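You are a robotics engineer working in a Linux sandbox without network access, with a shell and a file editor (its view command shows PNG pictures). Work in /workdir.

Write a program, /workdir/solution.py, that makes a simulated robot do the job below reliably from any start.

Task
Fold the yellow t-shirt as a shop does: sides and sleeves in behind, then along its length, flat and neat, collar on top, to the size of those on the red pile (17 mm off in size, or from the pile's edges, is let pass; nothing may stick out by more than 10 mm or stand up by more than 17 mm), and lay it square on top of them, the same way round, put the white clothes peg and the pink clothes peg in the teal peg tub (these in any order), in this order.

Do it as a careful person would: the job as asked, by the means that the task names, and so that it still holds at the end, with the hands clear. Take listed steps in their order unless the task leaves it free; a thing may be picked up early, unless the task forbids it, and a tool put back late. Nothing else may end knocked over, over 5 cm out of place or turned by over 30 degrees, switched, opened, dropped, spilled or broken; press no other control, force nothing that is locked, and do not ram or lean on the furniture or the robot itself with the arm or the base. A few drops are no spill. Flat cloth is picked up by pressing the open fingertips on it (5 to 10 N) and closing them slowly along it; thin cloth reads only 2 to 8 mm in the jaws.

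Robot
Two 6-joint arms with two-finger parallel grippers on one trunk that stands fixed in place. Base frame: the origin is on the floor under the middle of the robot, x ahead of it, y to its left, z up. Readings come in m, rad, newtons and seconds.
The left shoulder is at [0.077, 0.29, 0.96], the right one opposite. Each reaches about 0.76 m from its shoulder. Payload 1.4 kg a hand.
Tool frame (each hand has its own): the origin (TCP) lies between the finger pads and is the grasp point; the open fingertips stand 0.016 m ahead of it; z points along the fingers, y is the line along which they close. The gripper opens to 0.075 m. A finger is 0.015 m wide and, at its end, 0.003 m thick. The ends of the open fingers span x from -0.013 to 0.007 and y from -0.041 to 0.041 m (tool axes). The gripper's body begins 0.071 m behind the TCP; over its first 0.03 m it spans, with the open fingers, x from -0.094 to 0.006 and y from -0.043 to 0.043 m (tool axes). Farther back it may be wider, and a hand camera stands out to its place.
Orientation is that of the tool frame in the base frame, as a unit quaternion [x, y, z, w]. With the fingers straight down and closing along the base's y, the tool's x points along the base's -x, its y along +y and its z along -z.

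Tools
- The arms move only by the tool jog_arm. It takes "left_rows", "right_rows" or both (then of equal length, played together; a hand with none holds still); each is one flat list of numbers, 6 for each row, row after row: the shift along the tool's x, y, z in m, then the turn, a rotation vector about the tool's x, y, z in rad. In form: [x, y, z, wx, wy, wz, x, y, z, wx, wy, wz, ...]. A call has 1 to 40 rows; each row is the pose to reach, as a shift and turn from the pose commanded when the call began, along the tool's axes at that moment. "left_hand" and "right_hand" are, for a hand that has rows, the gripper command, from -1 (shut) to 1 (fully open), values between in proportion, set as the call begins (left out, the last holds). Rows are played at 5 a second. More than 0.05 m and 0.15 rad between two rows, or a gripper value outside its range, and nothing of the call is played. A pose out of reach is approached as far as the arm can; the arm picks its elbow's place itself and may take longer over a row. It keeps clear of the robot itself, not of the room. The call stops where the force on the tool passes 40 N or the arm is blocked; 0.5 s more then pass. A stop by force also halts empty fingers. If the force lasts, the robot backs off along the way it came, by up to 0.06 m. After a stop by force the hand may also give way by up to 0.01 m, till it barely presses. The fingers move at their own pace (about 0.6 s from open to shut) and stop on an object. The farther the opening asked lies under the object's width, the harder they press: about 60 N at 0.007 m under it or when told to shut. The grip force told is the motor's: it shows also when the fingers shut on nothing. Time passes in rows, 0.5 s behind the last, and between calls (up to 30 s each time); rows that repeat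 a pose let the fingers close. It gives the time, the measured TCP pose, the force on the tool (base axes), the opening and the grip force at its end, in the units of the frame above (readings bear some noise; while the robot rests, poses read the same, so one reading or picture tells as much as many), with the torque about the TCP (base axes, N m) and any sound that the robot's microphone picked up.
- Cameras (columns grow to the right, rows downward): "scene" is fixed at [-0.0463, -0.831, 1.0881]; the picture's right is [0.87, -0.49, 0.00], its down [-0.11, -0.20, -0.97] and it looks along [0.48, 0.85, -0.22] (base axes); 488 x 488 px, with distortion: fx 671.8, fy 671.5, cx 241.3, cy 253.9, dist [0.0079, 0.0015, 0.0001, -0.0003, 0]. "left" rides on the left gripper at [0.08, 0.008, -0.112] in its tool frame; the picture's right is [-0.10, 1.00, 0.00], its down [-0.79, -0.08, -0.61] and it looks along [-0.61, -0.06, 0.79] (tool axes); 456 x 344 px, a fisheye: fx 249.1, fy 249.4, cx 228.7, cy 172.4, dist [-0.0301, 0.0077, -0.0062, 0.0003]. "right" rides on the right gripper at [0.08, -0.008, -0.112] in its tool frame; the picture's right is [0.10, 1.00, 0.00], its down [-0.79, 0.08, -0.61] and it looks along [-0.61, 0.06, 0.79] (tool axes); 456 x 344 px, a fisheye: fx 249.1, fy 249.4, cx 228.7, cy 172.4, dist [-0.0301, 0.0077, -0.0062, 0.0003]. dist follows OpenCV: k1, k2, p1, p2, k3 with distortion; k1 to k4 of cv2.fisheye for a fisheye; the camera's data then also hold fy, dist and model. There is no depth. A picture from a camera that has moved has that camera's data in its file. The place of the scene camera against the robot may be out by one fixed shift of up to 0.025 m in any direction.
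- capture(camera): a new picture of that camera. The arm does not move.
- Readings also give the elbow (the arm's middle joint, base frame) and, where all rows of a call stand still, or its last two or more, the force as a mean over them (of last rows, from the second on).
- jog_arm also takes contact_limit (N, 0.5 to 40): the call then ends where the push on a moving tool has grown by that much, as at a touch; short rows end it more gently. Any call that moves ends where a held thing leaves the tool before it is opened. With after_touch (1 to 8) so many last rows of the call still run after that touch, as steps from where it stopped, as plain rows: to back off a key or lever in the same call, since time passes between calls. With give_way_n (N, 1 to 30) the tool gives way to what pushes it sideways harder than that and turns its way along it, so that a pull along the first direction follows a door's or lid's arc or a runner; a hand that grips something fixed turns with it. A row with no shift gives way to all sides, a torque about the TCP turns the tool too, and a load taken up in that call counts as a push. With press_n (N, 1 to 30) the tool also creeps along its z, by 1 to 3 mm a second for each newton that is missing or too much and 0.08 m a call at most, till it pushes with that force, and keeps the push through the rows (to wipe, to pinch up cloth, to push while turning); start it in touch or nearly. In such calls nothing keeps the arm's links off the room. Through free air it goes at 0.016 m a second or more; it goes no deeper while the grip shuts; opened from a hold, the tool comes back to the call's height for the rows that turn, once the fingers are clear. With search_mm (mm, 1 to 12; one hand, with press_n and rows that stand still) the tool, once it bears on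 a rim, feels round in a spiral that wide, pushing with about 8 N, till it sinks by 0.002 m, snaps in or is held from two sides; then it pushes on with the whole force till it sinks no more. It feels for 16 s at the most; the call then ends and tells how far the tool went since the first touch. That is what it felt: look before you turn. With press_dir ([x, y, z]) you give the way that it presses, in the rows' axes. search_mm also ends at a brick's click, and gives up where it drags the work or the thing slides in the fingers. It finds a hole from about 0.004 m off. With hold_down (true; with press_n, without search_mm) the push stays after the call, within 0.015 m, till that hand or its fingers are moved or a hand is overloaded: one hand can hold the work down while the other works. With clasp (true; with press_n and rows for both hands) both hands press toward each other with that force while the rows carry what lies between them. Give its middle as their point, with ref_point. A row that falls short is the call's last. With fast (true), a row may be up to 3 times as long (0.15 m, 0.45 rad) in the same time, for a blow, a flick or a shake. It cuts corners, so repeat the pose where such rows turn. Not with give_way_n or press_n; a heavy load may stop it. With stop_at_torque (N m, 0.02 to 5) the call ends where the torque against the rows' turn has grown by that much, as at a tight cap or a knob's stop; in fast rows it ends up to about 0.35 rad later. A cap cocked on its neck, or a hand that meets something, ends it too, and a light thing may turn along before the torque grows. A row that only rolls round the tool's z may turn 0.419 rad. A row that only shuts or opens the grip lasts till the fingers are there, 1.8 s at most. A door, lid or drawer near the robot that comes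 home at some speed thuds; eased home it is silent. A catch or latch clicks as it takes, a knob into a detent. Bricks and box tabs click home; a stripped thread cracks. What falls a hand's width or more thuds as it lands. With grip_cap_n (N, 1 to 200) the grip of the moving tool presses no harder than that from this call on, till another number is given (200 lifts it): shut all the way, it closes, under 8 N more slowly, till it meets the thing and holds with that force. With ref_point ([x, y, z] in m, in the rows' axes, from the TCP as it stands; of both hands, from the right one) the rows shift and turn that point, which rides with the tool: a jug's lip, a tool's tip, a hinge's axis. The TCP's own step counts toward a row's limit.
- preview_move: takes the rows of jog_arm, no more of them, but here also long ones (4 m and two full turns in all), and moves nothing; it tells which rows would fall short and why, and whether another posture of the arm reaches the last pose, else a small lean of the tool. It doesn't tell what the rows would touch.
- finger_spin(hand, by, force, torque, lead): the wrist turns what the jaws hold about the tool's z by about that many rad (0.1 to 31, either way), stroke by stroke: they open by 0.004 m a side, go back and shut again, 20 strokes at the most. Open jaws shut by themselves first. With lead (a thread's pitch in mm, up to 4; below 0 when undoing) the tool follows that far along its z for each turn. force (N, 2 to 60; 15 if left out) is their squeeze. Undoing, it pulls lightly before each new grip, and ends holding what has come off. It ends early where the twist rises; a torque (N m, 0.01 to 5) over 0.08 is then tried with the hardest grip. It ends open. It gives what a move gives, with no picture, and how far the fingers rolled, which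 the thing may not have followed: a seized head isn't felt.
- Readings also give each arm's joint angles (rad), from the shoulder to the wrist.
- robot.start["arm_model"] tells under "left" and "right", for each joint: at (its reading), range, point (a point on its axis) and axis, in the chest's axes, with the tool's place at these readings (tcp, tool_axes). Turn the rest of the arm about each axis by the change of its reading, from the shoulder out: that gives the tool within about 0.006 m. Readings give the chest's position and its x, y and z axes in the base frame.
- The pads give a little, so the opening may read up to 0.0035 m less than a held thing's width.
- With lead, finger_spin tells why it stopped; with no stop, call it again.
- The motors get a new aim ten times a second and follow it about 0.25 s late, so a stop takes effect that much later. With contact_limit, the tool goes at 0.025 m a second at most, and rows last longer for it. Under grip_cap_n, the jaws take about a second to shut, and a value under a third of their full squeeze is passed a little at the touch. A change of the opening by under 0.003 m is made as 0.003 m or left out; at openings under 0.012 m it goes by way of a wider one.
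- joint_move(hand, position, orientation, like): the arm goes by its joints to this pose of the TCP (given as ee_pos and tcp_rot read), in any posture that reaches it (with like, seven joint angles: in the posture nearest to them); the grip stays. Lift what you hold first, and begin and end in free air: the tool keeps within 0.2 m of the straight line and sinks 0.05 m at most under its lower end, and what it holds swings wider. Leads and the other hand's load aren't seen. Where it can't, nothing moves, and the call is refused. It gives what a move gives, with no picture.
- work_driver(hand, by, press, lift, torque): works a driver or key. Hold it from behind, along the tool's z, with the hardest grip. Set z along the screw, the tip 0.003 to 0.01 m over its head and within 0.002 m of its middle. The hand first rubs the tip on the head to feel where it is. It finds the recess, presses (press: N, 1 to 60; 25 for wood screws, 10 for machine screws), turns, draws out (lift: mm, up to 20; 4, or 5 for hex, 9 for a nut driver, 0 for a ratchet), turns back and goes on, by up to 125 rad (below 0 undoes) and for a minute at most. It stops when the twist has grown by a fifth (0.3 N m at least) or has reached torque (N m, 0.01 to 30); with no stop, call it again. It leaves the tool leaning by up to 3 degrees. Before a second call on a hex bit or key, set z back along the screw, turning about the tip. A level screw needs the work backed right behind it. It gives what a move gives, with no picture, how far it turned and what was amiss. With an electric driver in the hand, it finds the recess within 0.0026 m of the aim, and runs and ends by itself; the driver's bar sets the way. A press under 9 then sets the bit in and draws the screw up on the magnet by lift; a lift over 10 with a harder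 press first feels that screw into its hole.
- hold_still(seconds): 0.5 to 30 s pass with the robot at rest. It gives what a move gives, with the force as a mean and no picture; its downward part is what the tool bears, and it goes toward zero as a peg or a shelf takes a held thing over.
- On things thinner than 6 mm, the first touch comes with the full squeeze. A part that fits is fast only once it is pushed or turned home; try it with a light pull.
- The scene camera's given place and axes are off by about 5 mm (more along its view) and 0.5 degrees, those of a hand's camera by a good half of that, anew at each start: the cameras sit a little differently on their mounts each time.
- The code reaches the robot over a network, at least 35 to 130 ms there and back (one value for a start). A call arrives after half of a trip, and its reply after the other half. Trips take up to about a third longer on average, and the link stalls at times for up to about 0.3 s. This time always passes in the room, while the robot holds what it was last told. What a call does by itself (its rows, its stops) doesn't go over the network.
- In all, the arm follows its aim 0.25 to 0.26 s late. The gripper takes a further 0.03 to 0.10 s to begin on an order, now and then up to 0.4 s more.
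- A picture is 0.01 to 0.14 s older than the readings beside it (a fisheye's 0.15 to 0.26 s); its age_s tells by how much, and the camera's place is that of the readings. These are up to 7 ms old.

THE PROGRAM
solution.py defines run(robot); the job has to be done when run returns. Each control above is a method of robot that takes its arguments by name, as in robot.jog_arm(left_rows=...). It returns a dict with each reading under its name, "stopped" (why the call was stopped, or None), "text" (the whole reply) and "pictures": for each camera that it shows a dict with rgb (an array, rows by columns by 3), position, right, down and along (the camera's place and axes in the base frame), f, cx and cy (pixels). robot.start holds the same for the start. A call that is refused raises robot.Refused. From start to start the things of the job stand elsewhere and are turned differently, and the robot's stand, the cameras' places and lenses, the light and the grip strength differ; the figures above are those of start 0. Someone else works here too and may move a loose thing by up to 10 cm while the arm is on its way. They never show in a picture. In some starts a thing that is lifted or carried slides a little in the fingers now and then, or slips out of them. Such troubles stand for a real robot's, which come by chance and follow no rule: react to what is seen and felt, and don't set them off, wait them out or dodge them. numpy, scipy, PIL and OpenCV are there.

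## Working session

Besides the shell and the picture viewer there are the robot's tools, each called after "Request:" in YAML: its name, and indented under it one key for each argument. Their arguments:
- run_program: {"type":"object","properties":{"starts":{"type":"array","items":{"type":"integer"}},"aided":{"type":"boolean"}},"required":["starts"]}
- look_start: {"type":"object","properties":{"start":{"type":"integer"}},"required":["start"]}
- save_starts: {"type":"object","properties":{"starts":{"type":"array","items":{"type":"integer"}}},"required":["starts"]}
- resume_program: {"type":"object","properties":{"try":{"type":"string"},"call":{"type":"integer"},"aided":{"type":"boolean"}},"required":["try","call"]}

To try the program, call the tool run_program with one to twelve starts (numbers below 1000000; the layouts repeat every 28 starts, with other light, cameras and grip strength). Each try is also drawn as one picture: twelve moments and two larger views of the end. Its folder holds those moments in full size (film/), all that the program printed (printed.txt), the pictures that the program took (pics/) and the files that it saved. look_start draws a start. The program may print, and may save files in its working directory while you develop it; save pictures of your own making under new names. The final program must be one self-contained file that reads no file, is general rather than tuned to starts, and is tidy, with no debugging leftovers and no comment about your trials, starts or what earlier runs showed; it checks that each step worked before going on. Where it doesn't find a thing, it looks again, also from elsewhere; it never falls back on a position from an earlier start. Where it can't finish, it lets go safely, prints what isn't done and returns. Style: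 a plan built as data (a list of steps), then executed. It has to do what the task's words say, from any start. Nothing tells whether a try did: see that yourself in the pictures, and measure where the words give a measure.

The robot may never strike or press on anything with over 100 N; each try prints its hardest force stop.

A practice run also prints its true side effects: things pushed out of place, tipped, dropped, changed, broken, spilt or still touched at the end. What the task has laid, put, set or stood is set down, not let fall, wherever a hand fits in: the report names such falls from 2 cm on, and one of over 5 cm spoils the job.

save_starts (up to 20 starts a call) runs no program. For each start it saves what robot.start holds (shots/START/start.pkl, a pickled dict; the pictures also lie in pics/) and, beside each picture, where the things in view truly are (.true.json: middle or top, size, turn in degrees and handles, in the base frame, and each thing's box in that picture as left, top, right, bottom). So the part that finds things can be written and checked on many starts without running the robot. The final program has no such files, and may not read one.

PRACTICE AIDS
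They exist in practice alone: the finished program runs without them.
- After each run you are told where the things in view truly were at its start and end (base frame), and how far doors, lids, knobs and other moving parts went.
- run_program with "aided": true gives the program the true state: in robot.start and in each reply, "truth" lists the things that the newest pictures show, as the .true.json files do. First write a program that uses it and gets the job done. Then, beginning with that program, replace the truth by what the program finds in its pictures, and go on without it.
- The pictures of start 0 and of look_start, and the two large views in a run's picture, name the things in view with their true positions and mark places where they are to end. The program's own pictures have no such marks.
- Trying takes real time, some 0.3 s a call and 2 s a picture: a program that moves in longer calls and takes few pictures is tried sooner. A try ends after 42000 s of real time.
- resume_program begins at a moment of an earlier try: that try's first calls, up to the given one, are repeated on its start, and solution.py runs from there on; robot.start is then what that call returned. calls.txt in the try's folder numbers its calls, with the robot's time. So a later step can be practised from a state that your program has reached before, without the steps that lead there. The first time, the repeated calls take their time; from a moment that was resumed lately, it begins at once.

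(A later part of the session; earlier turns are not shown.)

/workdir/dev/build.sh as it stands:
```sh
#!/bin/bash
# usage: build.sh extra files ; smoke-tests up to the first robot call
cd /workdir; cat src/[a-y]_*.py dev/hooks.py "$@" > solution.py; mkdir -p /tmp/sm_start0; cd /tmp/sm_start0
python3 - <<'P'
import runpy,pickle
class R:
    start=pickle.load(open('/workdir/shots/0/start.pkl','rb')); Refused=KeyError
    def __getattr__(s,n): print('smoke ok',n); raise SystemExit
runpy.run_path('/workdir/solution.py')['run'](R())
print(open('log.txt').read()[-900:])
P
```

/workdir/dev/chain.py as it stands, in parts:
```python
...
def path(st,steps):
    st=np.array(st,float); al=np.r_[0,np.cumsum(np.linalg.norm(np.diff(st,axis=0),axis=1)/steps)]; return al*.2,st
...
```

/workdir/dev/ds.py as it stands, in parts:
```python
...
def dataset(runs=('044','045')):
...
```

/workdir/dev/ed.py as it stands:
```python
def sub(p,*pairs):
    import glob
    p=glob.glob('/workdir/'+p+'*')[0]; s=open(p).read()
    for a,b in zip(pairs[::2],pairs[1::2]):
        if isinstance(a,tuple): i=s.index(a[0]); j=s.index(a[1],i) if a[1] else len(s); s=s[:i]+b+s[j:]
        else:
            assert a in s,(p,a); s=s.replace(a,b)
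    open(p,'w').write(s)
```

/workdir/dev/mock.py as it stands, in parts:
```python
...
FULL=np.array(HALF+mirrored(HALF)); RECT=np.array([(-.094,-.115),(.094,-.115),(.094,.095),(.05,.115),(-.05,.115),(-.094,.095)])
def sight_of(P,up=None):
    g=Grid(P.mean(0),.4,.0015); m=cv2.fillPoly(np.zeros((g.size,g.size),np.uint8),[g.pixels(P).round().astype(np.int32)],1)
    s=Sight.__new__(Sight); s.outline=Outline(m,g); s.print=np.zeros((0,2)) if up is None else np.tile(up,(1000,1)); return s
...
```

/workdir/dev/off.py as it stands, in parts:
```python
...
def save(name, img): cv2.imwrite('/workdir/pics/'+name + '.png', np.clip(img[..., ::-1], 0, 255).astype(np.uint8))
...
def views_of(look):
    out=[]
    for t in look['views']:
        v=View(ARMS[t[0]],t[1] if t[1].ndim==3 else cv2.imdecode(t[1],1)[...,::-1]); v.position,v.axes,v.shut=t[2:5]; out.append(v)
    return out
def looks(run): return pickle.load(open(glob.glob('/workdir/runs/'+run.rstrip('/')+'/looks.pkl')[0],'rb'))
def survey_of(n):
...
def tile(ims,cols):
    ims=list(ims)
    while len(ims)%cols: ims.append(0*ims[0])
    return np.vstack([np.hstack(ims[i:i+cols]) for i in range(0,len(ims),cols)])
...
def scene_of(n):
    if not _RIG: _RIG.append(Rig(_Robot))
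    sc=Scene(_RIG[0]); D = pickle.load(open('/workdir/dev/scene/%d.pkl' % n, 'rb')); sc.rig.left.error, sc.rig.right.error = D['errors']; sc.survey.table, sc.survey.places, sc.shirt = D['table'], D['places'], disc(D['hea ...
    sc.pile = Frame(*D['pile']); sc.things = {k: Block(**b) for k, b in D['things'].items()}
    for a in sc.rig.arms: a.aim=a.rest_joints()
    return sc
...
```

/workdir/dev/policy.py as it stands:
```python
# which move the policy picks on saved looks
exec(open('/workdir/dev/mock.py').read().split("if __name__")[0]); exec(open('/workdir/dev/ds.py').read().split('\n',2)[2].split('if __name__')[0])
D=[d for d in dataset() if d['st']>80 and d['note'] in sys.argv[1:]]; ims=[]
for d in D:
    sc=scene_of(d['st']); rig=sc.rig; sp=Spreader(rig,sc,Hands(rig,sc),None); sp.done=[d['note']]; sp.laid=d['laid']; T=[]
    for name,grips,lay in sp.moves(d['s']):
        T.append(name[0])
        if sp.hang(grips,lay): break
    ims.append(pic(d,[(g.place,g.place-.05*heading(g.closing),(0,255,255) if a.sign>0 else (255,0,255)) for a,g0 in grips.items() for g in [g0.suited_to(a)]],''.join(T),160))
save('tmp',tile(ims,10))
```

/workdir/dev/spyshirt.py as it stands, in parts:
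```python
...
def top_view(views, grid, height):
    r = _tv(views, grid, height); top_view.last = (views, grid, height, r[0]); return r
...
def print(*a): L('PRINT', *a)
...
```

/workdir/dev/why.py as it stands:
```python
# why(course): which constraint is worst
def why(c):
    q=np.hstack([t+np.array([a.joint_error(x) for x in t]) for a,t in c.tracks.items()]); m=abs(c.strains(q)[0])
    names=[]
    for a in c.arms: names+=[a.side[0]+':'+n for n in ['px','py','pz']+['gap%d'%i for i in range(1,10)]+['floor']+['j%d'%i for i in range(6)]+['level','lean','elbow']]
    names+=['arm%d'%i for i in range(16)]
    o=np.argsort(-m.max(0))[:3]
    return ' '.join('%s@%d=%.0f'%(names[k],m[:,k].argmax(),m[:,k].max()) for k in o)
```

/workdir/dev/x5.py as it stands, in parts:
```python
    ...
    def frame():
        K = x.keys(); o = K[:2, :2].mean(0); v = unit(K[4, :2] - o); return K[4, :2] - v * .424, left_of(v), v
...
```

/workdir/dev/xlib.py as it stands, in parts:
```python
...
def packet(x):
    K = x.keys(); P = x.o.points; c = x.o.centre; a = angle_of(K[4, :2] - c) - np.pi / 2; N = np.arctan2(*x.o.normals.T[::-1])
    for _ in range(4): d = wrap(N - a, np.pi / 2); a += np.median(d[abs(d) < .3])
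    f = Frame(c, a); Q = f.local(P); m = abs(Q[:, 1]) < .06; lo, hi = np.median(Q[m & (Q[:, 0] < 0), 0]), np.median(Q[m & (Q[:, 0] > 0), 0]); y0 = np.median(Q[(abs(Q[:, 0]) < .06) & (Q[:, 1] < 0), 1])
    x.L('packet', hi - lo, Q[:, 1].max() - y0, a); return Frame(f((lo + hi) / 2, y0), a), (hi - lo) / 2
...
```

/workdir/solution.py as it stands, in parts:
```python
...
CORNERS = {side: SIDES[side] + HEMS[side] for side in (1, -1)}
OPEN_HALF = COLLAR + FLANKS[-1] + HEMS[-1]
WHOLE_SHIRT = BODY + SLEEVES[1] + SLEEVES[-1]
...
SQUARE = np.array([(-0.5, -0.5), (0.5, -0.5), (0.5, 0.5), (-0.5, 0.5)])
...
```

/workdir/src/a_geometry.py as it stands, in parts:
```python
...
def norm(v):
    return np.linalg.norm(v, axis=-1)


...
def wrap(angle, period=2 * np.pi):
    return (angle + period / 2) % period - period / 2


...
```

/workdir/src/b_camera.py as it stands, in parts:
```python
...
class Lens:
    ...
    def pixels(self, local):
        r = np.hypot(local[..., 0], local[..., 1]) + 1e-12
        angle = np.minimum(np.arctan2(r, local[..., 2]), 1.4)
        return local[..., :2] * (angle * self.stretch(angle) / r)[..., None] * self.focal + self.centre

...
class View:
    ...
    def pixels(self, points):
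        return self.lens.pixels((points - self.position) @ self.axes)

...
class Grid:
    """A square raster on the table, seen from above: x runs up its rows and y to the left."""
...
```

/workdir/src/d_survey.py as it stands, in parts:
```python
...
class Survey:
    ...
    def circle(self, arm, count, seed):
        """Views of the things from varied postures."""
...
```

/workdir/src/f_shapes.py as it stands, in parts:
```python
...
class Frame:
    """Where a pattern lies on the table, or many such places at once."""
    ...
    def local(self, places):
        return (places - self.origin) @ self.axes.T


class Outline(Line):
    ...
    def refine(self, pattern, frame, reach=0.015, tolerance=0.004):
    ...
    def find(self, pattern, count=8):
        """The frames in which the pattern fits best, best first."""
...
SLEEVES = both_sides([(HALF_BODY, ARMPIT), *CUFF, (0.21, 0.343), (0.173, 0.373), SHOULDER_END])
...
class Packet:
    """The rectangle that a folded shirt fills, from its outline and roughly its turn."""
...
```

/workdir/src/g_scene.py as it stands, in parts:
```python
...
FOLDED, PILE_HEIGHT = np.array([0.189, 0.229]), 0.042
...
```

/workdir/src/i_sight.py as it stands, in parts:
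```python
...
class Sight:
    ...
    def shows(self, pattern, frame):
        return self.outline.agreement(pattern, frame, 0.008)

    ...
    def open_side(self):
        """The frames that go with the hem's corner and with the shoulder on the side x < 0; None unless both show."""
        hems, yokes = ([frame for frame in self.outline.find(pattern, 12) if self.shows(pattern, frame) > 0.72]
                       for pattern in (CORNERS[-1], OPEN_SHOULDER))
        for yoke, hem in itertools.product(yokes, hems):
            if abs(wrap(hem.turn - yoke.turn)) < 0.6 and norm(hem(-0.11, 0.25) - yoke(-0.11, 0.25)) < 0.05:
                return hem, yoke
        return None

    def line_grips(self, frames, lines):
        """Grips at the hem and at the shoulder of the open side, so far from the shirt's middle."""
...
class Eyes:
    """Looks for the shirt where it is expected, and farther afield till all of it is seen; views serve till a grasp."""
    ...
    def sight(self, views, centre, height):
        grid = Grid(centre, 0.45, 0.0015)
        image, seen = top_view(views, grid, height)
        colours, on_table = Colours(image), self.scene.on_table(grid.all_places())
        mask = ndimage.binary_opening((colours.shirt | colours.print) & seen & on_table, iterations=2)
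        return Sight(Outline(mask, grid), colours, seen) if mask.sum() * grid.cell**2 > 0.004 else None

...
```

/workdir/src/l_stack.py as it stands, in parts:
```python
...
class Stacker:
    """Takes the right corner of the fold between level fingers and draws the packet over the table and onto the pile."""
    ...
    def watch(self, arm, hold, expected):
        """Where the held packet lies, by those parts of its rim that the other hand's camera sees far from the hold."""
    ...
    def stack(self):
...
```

```bash
cd /workdir; cat > /tmp/e.py <<'E'
exec(open('dev/ed.py').read())
sub('src/i',('        hems, yokes = (','        return None\n\n    def line_grips'),'''        yokes = [self.outline.refine(OPEN_SHOULDER, frame, 0.008)
                 for pattern in (OPEN_SHOULDER + SLEEVES[-1], OPEN_HALF) for frame in self.outline.find(pattern, 5)]
        yoke = max(yokes, key=lambda frame: self.shows(OPEN_SHOULDER, frame) + 2 * self.shows(WHOLE_SHIRT, frame))
        for hem in self.outline.find(CORNERS[-1], 16):
            if (min(self.shows(CORNERS[-1], hem), self.shows(OPEN_SHOULDER, yoke)) > 0.72
                    and abs(wrap(hem.turn - yoke.turn)) < 0.6 and norm(hem(-0.11, 0.25) - yoke(-0.11, 0.25)) < 0.05):
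                return hem, yoke
''')
E
python3 /tmp/e.py; cat > /tmp/t.py <<'E'
exec(open('/workdir/dev/off.py').read()); exec(open('/workdir/dev/ds.py').read().split('\n',2)[2].split('if __name__')[0])
E=[]
for d in dataset():
    if d['note'] not in('side','hem','first_side','ends'): continue
    o=d['s'].open_side()
    if not o:
        if d['note']!='ends': print(d['id'],end=' ')
        continue
    e=o[1].local(d['K'][4,:2]); h=min((o[0].local(k[:2])-(-.159,0) for k in d['K'][:2]),key=norm); E.append(np.r_[e,h])
    if abs(e[0])>.015 or norm(h)>.05: print('\nBAD',d['id'],d['note'],e.round(3),h.round(3))
print(len(E),np.percentile(E,[10,50,90],axis=0).round(3))
E
python3 /tmp/t.py; sed -i 's/,160))/,130))/; s/tile(ims,10)/tile(ims,14)/; s/T.append(name\[0\])/T.append(name[0]+"L"*(lay.pinches[0][0]=="left"))/' dev/policy.py; time python3 dev/policy.py ends hem
```

```text
BAD 112/22 side [0.013 0.425] [0.057 0.   ]

BAD 112/23 side [0.001 0.424] [0.057 0.009]
112/24 
BAD 114/22 side [-0.006  0.428] [0.035 0.045]
117/6 
BAD 118/4 side [0.015 0.435] [0.028 0.013]
118/13 118/14 118/15 
BAD 118/18 hem [-0.044  0.429] [ 0.026 -0.005]

BAD 118/19 side [-0.104  0.416] [0.043 0.008]
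119/6 
BAD 119/8 side [0.006 0.425] [0.056 0.041]

BAD 119/9 first_side [-0.023  0.426] [ 0.051 -0.   ]

BAD 119/10 side [0.006 0.425] [0.053 0.005]

BAD 119/11 side [-0.021  0.425] [0.076 0.018]

BAD 119/12 side [0.01  0.425] [ 0.096 -0.003]
119/15 119/16 
BAD 119/17 side [-0.015  0.424] [0.065 0.001]
119/18 
BAD 119/22 first_side [-0.002  0.426] [0.057 0.   ]
123/7 127/4 
BAD 127/7 first_side [0.003 0.424] [0.05  0.015]
127/19 127/20 127/21 127/22 128/5 128/6 
BAD 128/23 side [-0.004  0.424] [ 0.052 -0.   ]

BAD 128/24 side [-0.014  0.424] [0.074 0.021]

BAD 128/25 side [0.002 0.426] [ 0.078 -0.001]
130/6 130/18 131/5 131/6 
BAD 131/9 side [-0.002  0.428] [0.061 0.003]
131/10 
BAD 136/6 side [0.012 0.427] [0.072 0.007]

BAD 136/7 side [-0.01   0.425] [0.09  0.015]
61 [[-0.012  0.423  0.013  0.   ]
 [ 0.002  0.425  0.029  0.009]
 [ 0.01   0.428  0.065  0.021]]
real	3m20.689s
user	3m41.338s
sys	0m1.387s
```

View /workdir/pics/tmp.png

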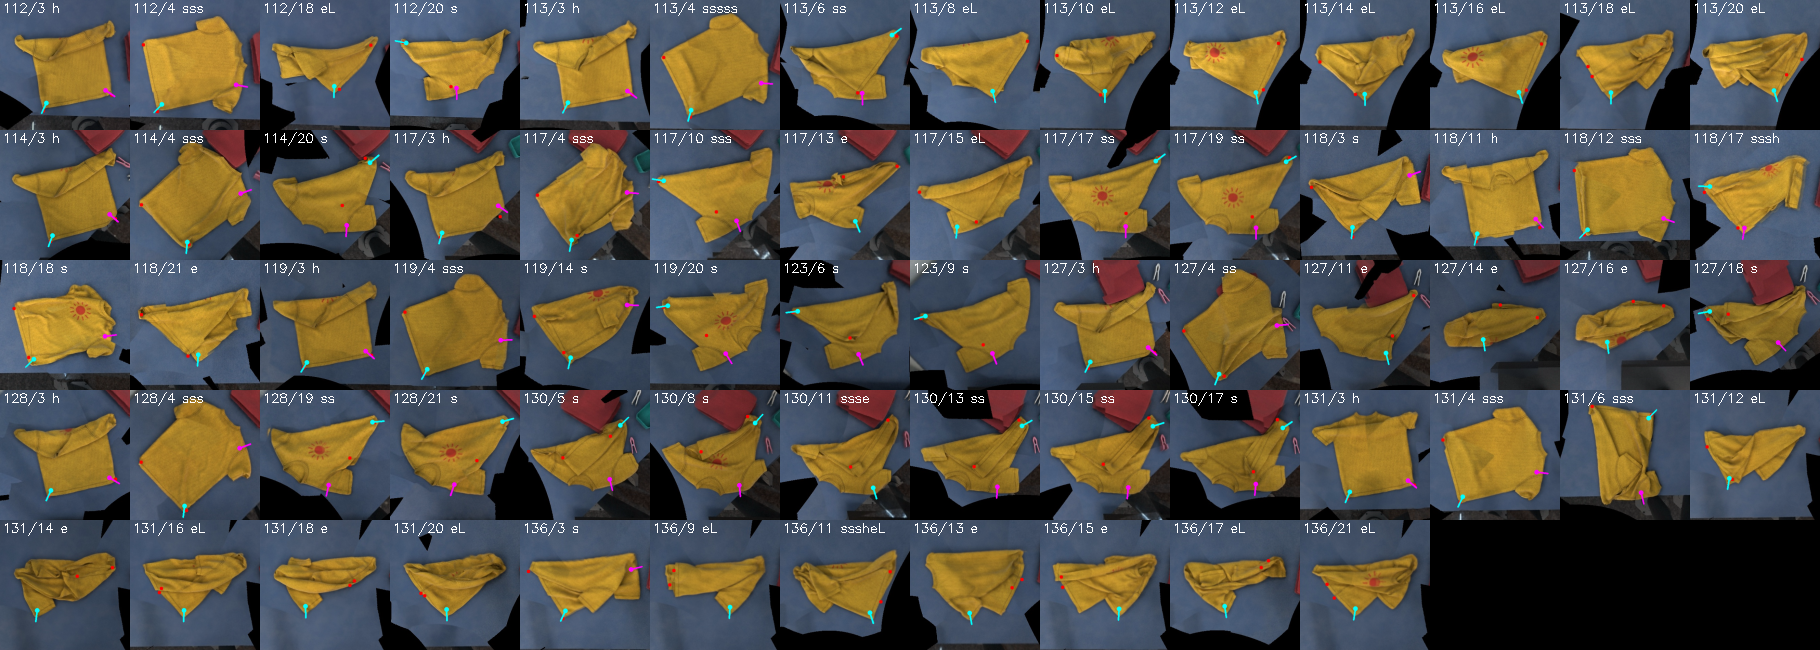

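```bash
cd /workdir; cat > dev/held.py <<'E'
# held.py size cols RUN_startS/first-last ...: looks in the pile's frame, with the rim fit
exec(open('/workdir/dev/off.py').read())
ims=[]; N=int(sys.argv[1])
class O: pass
def hauls():
    for a in sys.argv[3:]:
        for r in sorted(glob.glob('/workdir/runs/'+a)):
            try: LK=looks(os.path.basename(r))
            except Exception: continue
            for i,k in enumerate(LK):
                if i and 'haul' in k and 'haul' not in LK[i-1]: first=k
                if i and 'haul' in LK[i-1]: yield int(r.split('start')[-1]),i+1,first,LK[i-1]['haul'],k
for st,i,first,h,k in hauls():
    if norm(h['places'][-1])>.2: continue
    sc=scene_of(st); P=Frame(*h['pile']); eyes=Eyes(None,sc); fo=O(); fo.packet=Packet(eyes.sight(views_of(first),first['c'],.015).outline,first['haul']['turn']+P.turn)
    g=Grid(P.origin,.3,.001); V=views_of(k); im=top_view(V[:1] if 'haul' in k else V,g,.056)[0].clip(0,255).astype(np.uint8)
    u=np.linspace(-.18,.18,N); Q=np.stack(np.meshgrid(u-.02,.02-u),-1); m=np.float32(g.pixels(P(Q))); im=cv2.remap(im,m[...,0],m[...,1],1)
    px=lambda p:((np.array(p)*[1,-1]+[.2,.2])/.36*N).astype(np.int32); cv2.polylines(im,[px(SQUARE*FOLDED)],True,(255,255,255))
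    rig=O(); rig.look_at=lambda *a:V[:1]; arm=O(); arm.partner=0; hold=np.array([.07,-.066]); t=P.turn+wrap(h['point'][-1]-first['haul']['entry'])+.1; e=Frame(Frame(P(h['places'][-1]),t)(-hold),t)
    f=Stacker(rig,sc,None,eyes,fo).watch(arm,hold,e); cv2.polylines(im,[px(P.local(f(fo.packet.frame.local(fo.packet.outline.points))))],True,(0,255,255) if f is not e else (255,0,255)); cv2.circle(im,tuple(px(h['places'][-1])),3,(0,255,0),-1)
    cv2.putText(im,'%s/%d %s %.2f'%(st,i,(P.local(f.origin)*1000).round().astype(int),wrap(f.turn-P.turn)),(3,14),0,.45,(255,255,255)); ims.append(im)
save('tmp',tile(ims,int(sys.argv[2])))
E
sed -i 's/sight_of(P,up=None)/sight_of(P,up=None)/' dev/mock.py; python3 dev/mock2.py 84 85 90 94 95 100 111 2 5 15 2>&1 | cut -c1-250; python3 dev/held.py 220 8 '046_start11[24]' 046_start123
```

```text
84 (0.43 0.31 -1) -0.10/4 r1 0.5s | fault 0.9 step 0.07 yaw off 0.09 dip 0.42 twist -0.20 end [ 0. -0.] 0.00
85 (0.41 0.33 -6) 0.15/7 r1 0.6s | fault 1.2 step 0.12 yaw off 0.25 dip 0.43 twist -0.34 end [ 0. -0.] 0.00
90 (0.46 0.30 -1) -0.10/7 r1 0.5s | fault 0.8 step 0.07 yaw off 0.09 dip 0.42 twist -0.30 end [ 0. -0.] 0.00
94 (0.37 0.31 -1) 0.15/3 r1 0.6s | fault 1.1 step 0.15 yaw off 0.22 dip 0.42 twist -0.12 end [-0. -0.] 0.00
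95 (0.32 0.35 3) 0.15/5 r1 0.5s | fault 0.9 step 0.12 yaw off 0.08 dip 0.42 twist -0.39 end [-0. -0.] 0.00
100 (0.35 0.36 -1) 0.15/13 r1 0.6s | fault 1.1 step 0.13 yaw off 0.11 dip 0.42 twist -0.60 end [-1. -6.] 0.03
111 (0.39 0.27 -1) 0.15/3 r1 0.7s | fault 0.9 step 0.10 yaw off 0.12 dip 0.42 twist -0.09 end [-0. -0.] 0.00
2 (0.32 0.34 -6) -0.35/8 l1 0.5s | fault 1.1 step 0.15 yaw off 0.23 dip 0.42 twist -0.42 end [-0. -0.] 0.00
5 (0.31 0.33 -6) -0.35/9 l1 0.6s | fault 1.0 step 0.14 yaw off 0.23 dip 0.42 twist -0.44 end [-0. -0.] 0.00
15 (0.27 0.33 8) -0.35/8 l1 0.7s | fault 0.9 step 0.15 yaw off 0.15 dip 0.42 twist -0.36 end [ 0. -0.] 0.00
```

View /workdir/pics/tmp.png

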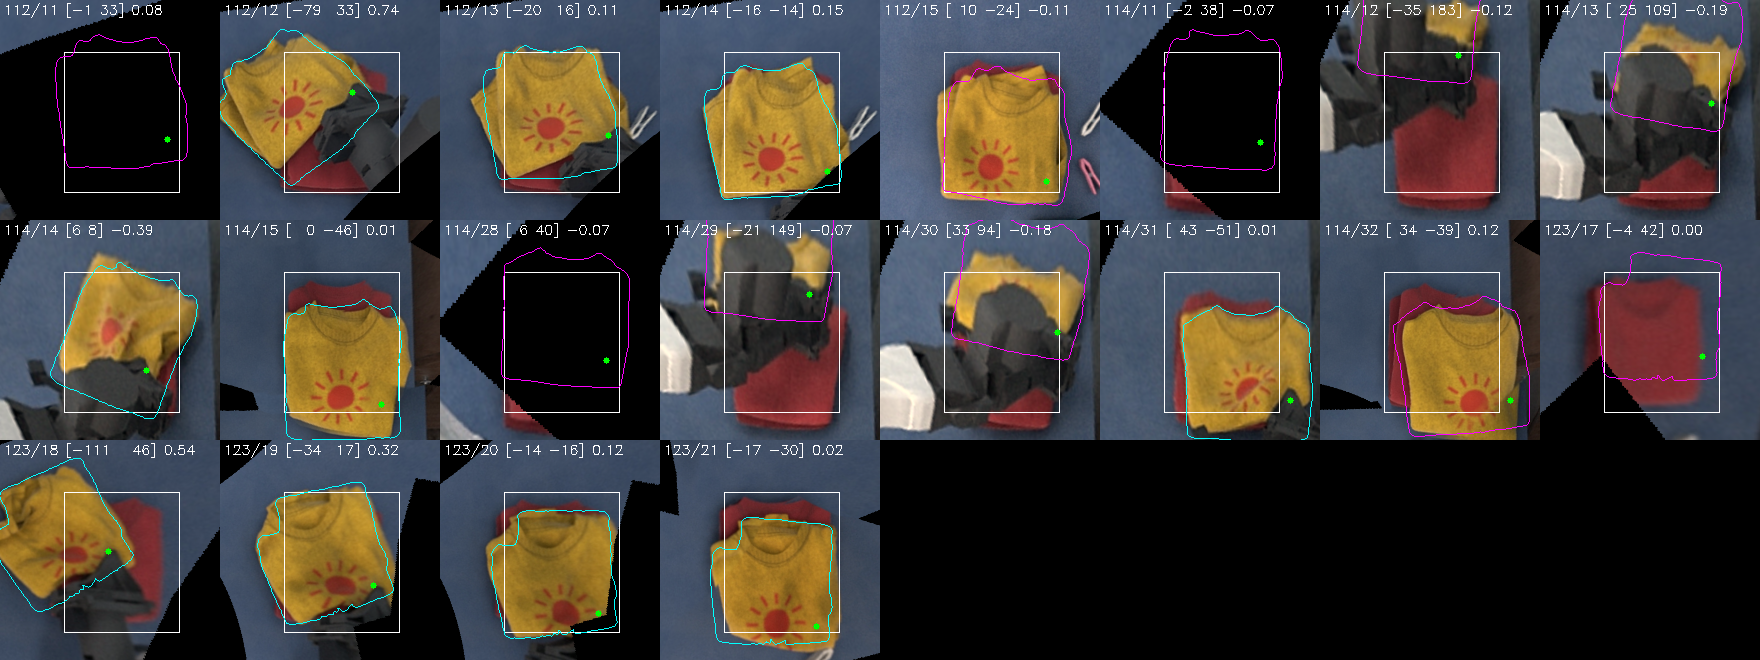

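```bash
cd /workdir; cat > /tmp/t.py <<'E'
exec(open('/workdir/dev/off.py').read())
LK=looks('046_start114')
for i in (0,9,14,26,30,31): print(i+1,{k:(v['centre'],v.get('yaw')) for k,v in LK[i]['truth'].items() if 'red' in k})
print(LK[31]['truth']['yellow t-shirt'])
E
python3 /tmp/t.py; grep MOVED runs/046_start114/log.txt; cat dev/hooks.py | cut -c1-260; bash dev/build.sh dev/spyon.py dev/spyshirt.py; python3 dev/dry.py 3 8 2>&1 | tail -2; python3 dev/mock.py 113 114 123
```

```text
1 {'folded red t-shirt': ([0.707, 0.22, 0.771], -47.0)}
10 {'folded red t-shirt': ([0.707, 0.22, 0.771], -47.0)}
15 {'folded red t-shirt': ([0.707, 0.22, 0.771], -47.0)}
27 {'folded red t-shirt': ([0.707, 0.22, 0.771], -47.0)}
31 {'folded red t-shirt': ([0.706, 0.209, 0.771], -56.0)}
32 {'folded red t-shirt': ([0.706, 0.209, 0.771], -56.0)}
{'name': 'yellow t-shirt', 'centre': [0.692, 0.149, 0.788], 'corners': [[0.823, 0.15, 0.773], [0.687, 0.288, 0.801], [0.567, 0.158, 0.798], [0.68, 0.023, 0.76]], 'top_z': 0.812, 'own_corners': [[0.748, 0.223, 0.791], [0.772, 0.193, 0.793], [0.678, 0.156, 0.786], [0.744, 0.173, 0.795]], 'lies_open': 0.27, 'neck': [0.772, 0.219, 0.785]}
[4112|848|c539]    MOVED folded red t-shirt [0.707, 0.22, 0.771] [0.707, 0.211, 0.771]
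import os, time, pickle, builtins, traceback
START = int(os.getcwd().split('start')[-1].split('_')[0]) if 'start' in os.getcwd() else -1
class Spy:
    def __init__(s, robot):
        s.r = robot; s.start = robot.start; s.Refused = robot.Refused; s.calls = 0
        if 'arm_model' not in s.start or s.start.get('time_s', 1) > 0:
            s.start = robot.hold_still(seconds=.5); s.start['pictures'] = {c: robot.capture(camera=c)['pictures'][c] for c in ('left', 'right')}; s.calls = 3
        s.last = s.start; s.truth = {}; s.t0 = time.time(); s.f = open('log.txt', 'w'); s.see(robot.start)
    def see(s, r):
        for t in r.get('truth', [])[::-1]:
            if 'centre' in t and not (t['name'].startswith('folded') and t['centre'][2] < .76) and 'brass' not in t['name']:
                o = s.truth.get(t['name']); s.truth[t['name']] = t
                if o and t['name'].endswith(('red t-shirt', 'tub')) and np.linalg.norm(np.subtract(o['centre'], t['centre'])) > .004: s.log('   MOVED', t['name'], o['centre'], t['centre'])
    def log(s, *a):
        builtins.print('[%.0f|%.0f|c%d]' % (time.time() - s.t0, s.last['time_s'], s.calls), *[np.round(x, 4 if isinstance(x, float) else 3).tolist() if isinstance(x, (np.ndarray, float)) else x for x in a], file=s.f, flush=True)
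    def __getattr__(s, n):
        def f(**k):
            r = getattr(s.r, n)(**k); s.see(r); s.calls += 1
            if 'time_s' in r:
                s.last = r
                extra = [l for l in r['text'].split('\n') if not l.startswith(('left_', 'right_', 'chest', 'time_s', 'stops so')) and 'joints allow' not in l]
                if extra or r['stopped']: s.log('   !!', n, [e[:150] for e in extra], *[np.round(r[a + q], 2).tolist() for a in ('left', 'right') if a in (r['stopped'] or '') for q in ('_ft_force', '_joint angles')])
            elif n == 'preview_move' and 'every' not in r['text']: s.log('   ??', r['text'][:170])
            return r
        return f
def save(name, img): cv2.imwrite(name + '.png', np.clip(img[..., ::-1], 0, 255).astype(np.uint8))
smoke ok joint_move



 113: R(0.35 -0.04 -108) l0 | C(0.69 0.08 9) rl0 | M(0.44 0.46 115) rl0 | N rl0 | D(0.54 0.50 165) rl0 | F(0.44 0.51 174) lr0 | G l0 l0 | H(0.41 0.34 -6) lr!(r:gap5@46=6 r:py@46=5 r:pz@46=3) lr2 | 13s
 114: R(0.41 0.14 -76) l0 | C(0.56 0.12 9) rl0 | M(0.26 0.49 147) rl!(r:gap5@54=10 r:px@54=4 r:py@54=4) rl!(r:gap3@54=8 r:py@54=6 r:gap1@54=6) rl2 | N rl!(r:gap5@51=10 r:gap2@51=6 r:py@51=5) rl3 | D(0.60 0.54 124) rl1 | F(0.36 0.64 174) lr0 | G l0 l0 | H(0.32 0.34 -6) lr!(r:gap5@50=14 r:py@50=9 r:pz@50=4) lr!(r:gap5@51=7 r:py@51=4 r:pz@51=4) lr3 | 15s
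 123: R(0.36 0.00 -99) l0 | C(0.59 0.18 18) rl0 | M(0.59 0.18 18) rl!(l:level@11=8 r:gap5@55=8 l:gap1@11=5) rl!(l:level@11=8 l:gap1@11=5 l:gap5@11=5) rl!(l:level@11=8 l:gap1@11=5 l:gap5@11=5) | N rl!(r:level@11=19 r:gap1@11=15 r:px@11=13) rl!(r:level@11=19 r:gap1@11=15 r:px@11=13) rl!(r:level@11=19 r:gap1@11=15 r:px@11=13) | D(0.61 0.47 119) rl2 | F(0.33 0.51 -177) lr0 | G l0 l0 | H(0.32 0.35 3) lr!(r:gap5@44=15 r:py@44=11 r:gap9@44=7) lr!(r:gap5@45=10 r:py@45=5 r:pz@45=3) lr4 | 16s
```

```bash
cd /workdir && ls && wc -l src/*.py && ls runs | tail -15 && ls /tmp | head
```

```text
__pycache__
dev
old
pics
runs
shots
solution.py
src
start0
   228 src/a_geometry.py
   140 src/b_camera.py
   191 src/c_motion.py
   188 src/d_survey.py
   201 src/e_planner.py
   132 src/f_shapes.py
   122 src/g_scene.py
   106 src/h_hands.py
   127 src/i_sight.py
   193 src/j_spread.py
   124 src/k_fold.py
   112 src/l_stack.py
   105 src/m_pegs.py
    56 src/y_plan.py
  2025 total
045_start94
045_start95
045_start97
046_start112
046_start113
046_start114
046_start117
046_start118
046_start119
046_start123
046_start127
046_start128
046_start130
046_start131
046_start136
R.pkl
a.py
b.py
bash_jobs.1000
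bash_tool_2b75bbbf-4c3a-40f0-98cd-a3bf172347e6
c.py
d.py
dry_start3
ds.pkl
e.py
```

```bash
cd /workdir && cat src/j_spread.py
```

```text
# ---------------------------------------------------------------- spreading the shirt

ALONG, OVERRUN, MOST_LAYS = np.pi / 2, 0.035, 24


class Lay:
    """A way to hang the shirt up and draw it out over the table, along the x of a frame.

    In that frame, `held` tells what each hand holds and `cloth` what the shirt covers in the end. The steps that follow
    need `pinches` (hand, place, closing, twist), `reaches` (hand, place) and `room` (places). The hands end at `height`.
    """

    def __init__(self, held, cloth, height, pinches, reaches=(), room=()):
        self.hands = {side: np.subtract(place, (OVERRUN, 0.0)) for side, place in held.items()}
        self.pinches, self.reaches, self.room, self.touchdown = pinches, reaches, room, np.subtract(min(cloth), (0.08, 0.0))
        self.height, self.rim = height, Line(cloth + cloth[:1], 0.045)
        self.cloth = np.r_[cloth, self.rim.points, [np.mean(cloth, 0)]]
        self.depth = np.mean([place[0] for place in held.values()]) - min(cloth)[0]
        self.travel = np.array([self.depth + 0.05, 0.0])

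    def frames(self, scene, arms):
        """The best places on the table for it, best first. Where room is short, the cloth may touch the pile."""
        spots, pile = scene.spots(0.0125, np.arange(0, 2 * np.pi, 0.08)), scene.things["pile"]
        cost = np.zeros(len(spots.turn))
        for place in self.cloth:
            cost = np.maximum(cost, worry(scene.room(spots(place), "pile") - 0.025, 0.008))
            spots, cost = spots[cost < 12], cost[cost < 12]
        cost += 5 * np.sqrt(worry(np.min([pile.gap(spots(place)) for place in self.cloth], 0) - 0.02, 0.008))
        cost += np.minimum(worry(scene.room(spots(self.touchdown))), 10)
        cost += sum(worry(scene.room(spots(place)), 0.01) for place in self.room)
        for side, place in self.reaches:
            cost += worry(arms[side].spare_reach(spots(place), 0.03) - 0.03, 0.04) + worry(TRUNK[0].gap(spots(place)) - 0.08)
        for side, end in self.hands.items():
            cost += worry(arms[side].spare_reach(spots(end), 0.0) - 0.03, 0.01) + worry(scene.gap(spots(end)) - 0.05, 0.012)
            cost += worry(arms[side].spare_reach(spots(end - self.travel), self.depth) - 0.02)
            wrist = spots(end) + 0.12 * unit(arms[side].base[:2] - spots(end))
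            cost += worry(scene.gap(wrist)) * np.clip((arms[side].distance(spots(end)) - 0.55) / 0.2, 0, 1)
            for place in (spots(end), spots(end - self.travel)):
                cost += worry(TRUNK[0].gap(place) - 0.07) + worry(scene.things["others"].gap(place) - 0.06)
        for side, place, closing, twist in self.pinches:
            cost += worry(arms[side].spare_pinch(spots(place), spots.turn + closing, twist) - 0.01, 0.012)
            cost += worry(scene.gap(spots(place)) - 0.045, 0.012)
        if len(self.hands) == 2:
            gap = spots(self.hands["left"]) - spots(self.hands["right"])
            cost += worry(gap[:, 1] - 0.1)
        for _ in range(5 if len(cost) else 0):
            frame = spots[cost.argmin()]
            cost[(norm(spots.origin - frame.origin) < 0.03) & (abs(wrap(spots.turn - frame.turn)) < 0.13)] = np.inf
            yield frame

    def ways(self, grips, frame, level):
        taken = np.array([grip.place for grip in grips.values()])
        ends = np.array([frame(self.hands[arm.side]) for arm in grips])
        starts = ends - self.travel @ frame.axes
        for i, arm in enumerate(grips):
            starts += arm.within_reach(starts[i], self.depth + 0.03) - starts[i]
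        turn = wrap(angle_of(ends[0] - ends[-1]) - angle_of(taken[0] - taken[-1]))
        twist, stations = 0.4 if len(grips) == 2 else 9.0, {}
        for (arm, grip), start, end in zip(grips.items(), starts, ends):
            offsets = grip.place - taken.mean(0), rot_z(-turn)[:2, :2] @ (start - starts.mean(0))
            rows = [station(grip.place, level + height, grip.closing, grip.twist) for height in (-0.003, 0.05)]
            for share, height in ((0.25, 0.65 * self.depth), (0.6, self.depth + 0.03), (1.0, self.depth + 0.03)):
                place = (1 - share) * taken.mean(0) + share * starts.mean(0)
                place += rot_z(share * turn)[:2, :2] @ ((1 - share) * offsets[0] + share * offsets[1])
                rows.append(station(place, height, grip.closing + share * turn, twist))
            stations[arm] = rows + [station(place, height, grip.closing + turn, twist) for place, height in
                                    ((start + 0.04 * frame.across, self.depth - 0.025), (end - 0.11 * frame.across, 0.065),
                                     (end - 0.04 * frame.across, 0.016 + self.height), (end, self.height))]
        return ways_through(stations, np.array([25, 48, 48, 48, 35, 40, 22, 11]) / 1000)


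def one_hand_lay(side, toward="right"):
    cloth = [(0.0, 0.0), (-0.15, 0.04), (-0.3, 0.08), (-0.45, 0.08), (-0.51, 0.0), (-0.45, -0.08), (-0.3, -0.08),
             (-0.15, -0.04)]
    other = "left" if toward == "right" else "right"
    return Lay({side: (0.02, 0.0)}, cloth, 0.015,
               [(toward, (-0.02, 0.0), 0.0, 1.0)] + [(other, (-0.47, y), 0.0, 0.7) for y in (-0.06, 0.06)])


def diagonal_lay(span):
    cloth = [(0.0, 0.0), (-0.13, 0.02), (-0.22, 0.07), (-0.28, 0.15), (-0.3, 0.25), (-0.295, 0.38), (0.0, span)]
    return Lay({"right": (0.02, 0.0), "left": (0.02, span)}, cloth, 0.035,
               [("right", (-0.28, 0.23), 0.0, 0.7), ("right", (-0.14, 0.03), 1.0, 0.7), ("left", (0.0, span), 0.0, 2.0),
                ("left", (-0.29, 0.37), 0.0, 2.0)])


def hem_lay(span):
    cloth = [(0.0, HALF_BODY), (-0.31, 0.2), (-0.43, 0.07), (-0.43, -0.07), (-0.31, -0.2), (0.0, -HALF_BODY)]
    return Lay({"right": (0.02, span / 2), "left": (0.02, -span / 2)}, cloth, 0.012,
               [("right", (-0.37, 0.13), 0.0, 0.4), ("left", (-0.02, 0.14), 0.8, 0.8)])


def side_lay(shoulder, hem, edge, *needs):
    cloth = [(edge, 0.4), (0.05, 0.437), (-0.125, 0.437), (-0.24, 0.311), (-0.159, 0.0), (edge, 0.0)]
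    return Lay({"right": shoulder, "left": hem}, cloth, 0.012, *needs)


FOLD_LINE, HEM_FLAP = 0.107, 0.046
BEFORE_FOLDING = [("right", (-FOLD_LINE, 0.39), ALONG, 0.4), ("left", (HEM_FLAP - HALF_BODY, 0.02), ALONG, 0.4)]
FOLDING_LAY = side_lay((0.112, 0.392), (0.102, 0.016), 0.095,
                       [("left", (-0.226, 0.313), 0.6, 0.5), ("left", (-0.147, 0.014), 0.0, 0.9),
                        ("right", (0.08, 0.4), 0.9, 0.4)], [("right", (0.08, y)) for y in (0.14, 0.62)],
                       [(0.11, 0.42), *((-0.11, y) for y in (0.1, 0.2, 0.3, 0.4)), (-0.16, 0.48)])


class Spreader:
    """Hangs the shirt up and lays it out, again and again, till it lies flat and face up."""

    def __init__(self, rig, scene, hands, eyes):
        self.rig, self.scene, self.hands, self.eyes = rig, scene, hands, eyes
        self.done, self.missed, self.laid, self.strip = [None], [], None, None

    def hang(self, grips, lay):
        """Does one lay; False if the arms cannot reach, or have missed the cloth there twice."""
        spot = np.mean([grip.place for grip in grips.values()], 0)
        if sum(norm(spot - missed) < 0.025 for missed in self.missed) > 1:
            return False
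        grips = {arm: grip.suited_to(arm) for arm, grip in grips.items()}
        level = self.scene.level([grip.place - out * heading(grip.closing) for grip in grips.values()
                                  for out in (0.0, PINCH.opening)])
        if level is None or min(arm.spare_pinch(grip.place, 0.0, 2.0) for arm, grip in grips.items()) < -0.05:
            return False
        for frame in lay.frames(self.scene, {arm.side: arm for arm in self.rig.arms}):
            course = self.hands.plan([lay.ways(grips, frame, level)])
            if course:
                if not self.hands.take(course):
                    self.missed.append(spot)
                    raise Miss("the fingers did not get hold of the shirt")
                self.laid, self.missed = frame if self.hands.follow(course) else None, []
                self.hands.set_down(course)
                self.scene.shirt = frame(lay.rim.widened(0.04))
                return True
        return False

    def side_move(self, hem, shoulder):
        span = max(norm(shoulder.place - hem.place), 0.345) + 0.02
        lay = side_lay((0.125, span + 0.016), (0.13, 0.016), 0.145, BEFORE_FOLDING)
        return "side", {self.rig.right: shoulder, self.rig.left: hem}, lay

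    def side_moves(self, sight, frame, hems):
        """Ways to take a side by its hem and its shoulder. Taking the side x < 0 turns the shirt over."""
        last, open_side = self.done[-1], sight.open_side()
        sides = (-1,) if last == "side" else (1, -1) if sight.face_up(frame) else (-1, 1)
        if open_side and sides[0] == -1:
            yield self.side_move(*sight.line_grips(open_side, (0.122, 0.122)))
        for (x, y), side in itertools.product(((0.13, 0.398), (0.165, 0.378), (0.105, 0.41)), sides):
            if hems[side] and (sight.shows_shoulder(frame, side) or last == "hem"):
                yield self.side_move(hems[side], sight.grip_near(frame(side * x, y), 0.4))
        if self.strip:
            yield self.side_move(sight.grip_near(self.strip(-0.13, -0.04), 0.8), sight.grip_near(self.strip(-0.085, 0.42), 0.4))

    def moves(self, sight):
        """What could be done after the last lays, the most promising first: its name, the grips and the lay."""
        (left, right), last, frame = self.rig.arms, self.done[-1], sight.pose()
        known = sight.outline.area > 0.078 and sight.shows(WHOLE_SHIRT, frame) > 0.3
        hems = {side: sight.hem_grip(frame, side) if known else None for side in (1, -1)}
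        if not set(self.done[-6:]) <= {"side", "fold"}:
            yield from self.side_moves(sight, frame, hems)
        if all(hems.values()) and last != "hem" and sight.shows(CORNERS[1] + CORNERS[-1], frame) > 0.55:
            corners = sorted(hems.values(), key=lambda grip: grip.place @ (0.5, 1.0))
            yield "hem", dict(zip((right, left), corners)), hem_lay(norm(corners[0].place - corners[1].place) + 0.01)
        lowest = sight.grip_far_from(sight.outline.centre if self.laid is None else
                                     self.laid.origin if last in ("end", "middle") else self.laid(2.0, 0.2))
        ends = sorted([lowest, sight.grip_far_from(lowest.place)], key=lambda grip: grip.place[1])
        span = norm(ends[0].place - ends[1].place)
        if last == "end" and span > 0.37:
            yield "ends", {right: ends[0], left: ends[1]}, diagonal_lay(span + 0.02)
        for arm in self.rig.arms:
            yield "end", {arm: lowest}, one_hand_lay(arm.side, "left" if sight.is_hem_corner(lowest.place) else "right")
        for arm in self.rig.arms:
            yield "end", {arm: sight.grip_near(arm.base[:2] + (0.35, 0.0), 1.0)}, one_hand_lay(arm.side)
        for arm, share in itertools.product(self.rig.by_distance(sight.outline.centre), (0.0, 0.5, 0.85)):
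            near = sight.grip_near(arm.base[:2], 9.0)
            near.place += (1 - share) * (sight.outline.centre - near.place)
            yield "middle", {arm: near}, one_hand_lay(arm.side)

    def spread(self):
        for _ in range(MOST_LAYS):
            sight = self.eyes.look()
            open_side = self.done[-1] == "side" and sight.open_side()
            if open_side and sight.face_up(open_side[1]):
                self.done.append("fold")
                return
            try:
                self.done.append(next(name for name, grips, lay in self.moves(sight) if self.hang(grips, lay)))
            except StopIteration:
                raise Trouble("the shirt is out of reach") from None
            except Miss:
                continue
            self.strip = None
        raise Trouble("the shirt could not be spread out")
```

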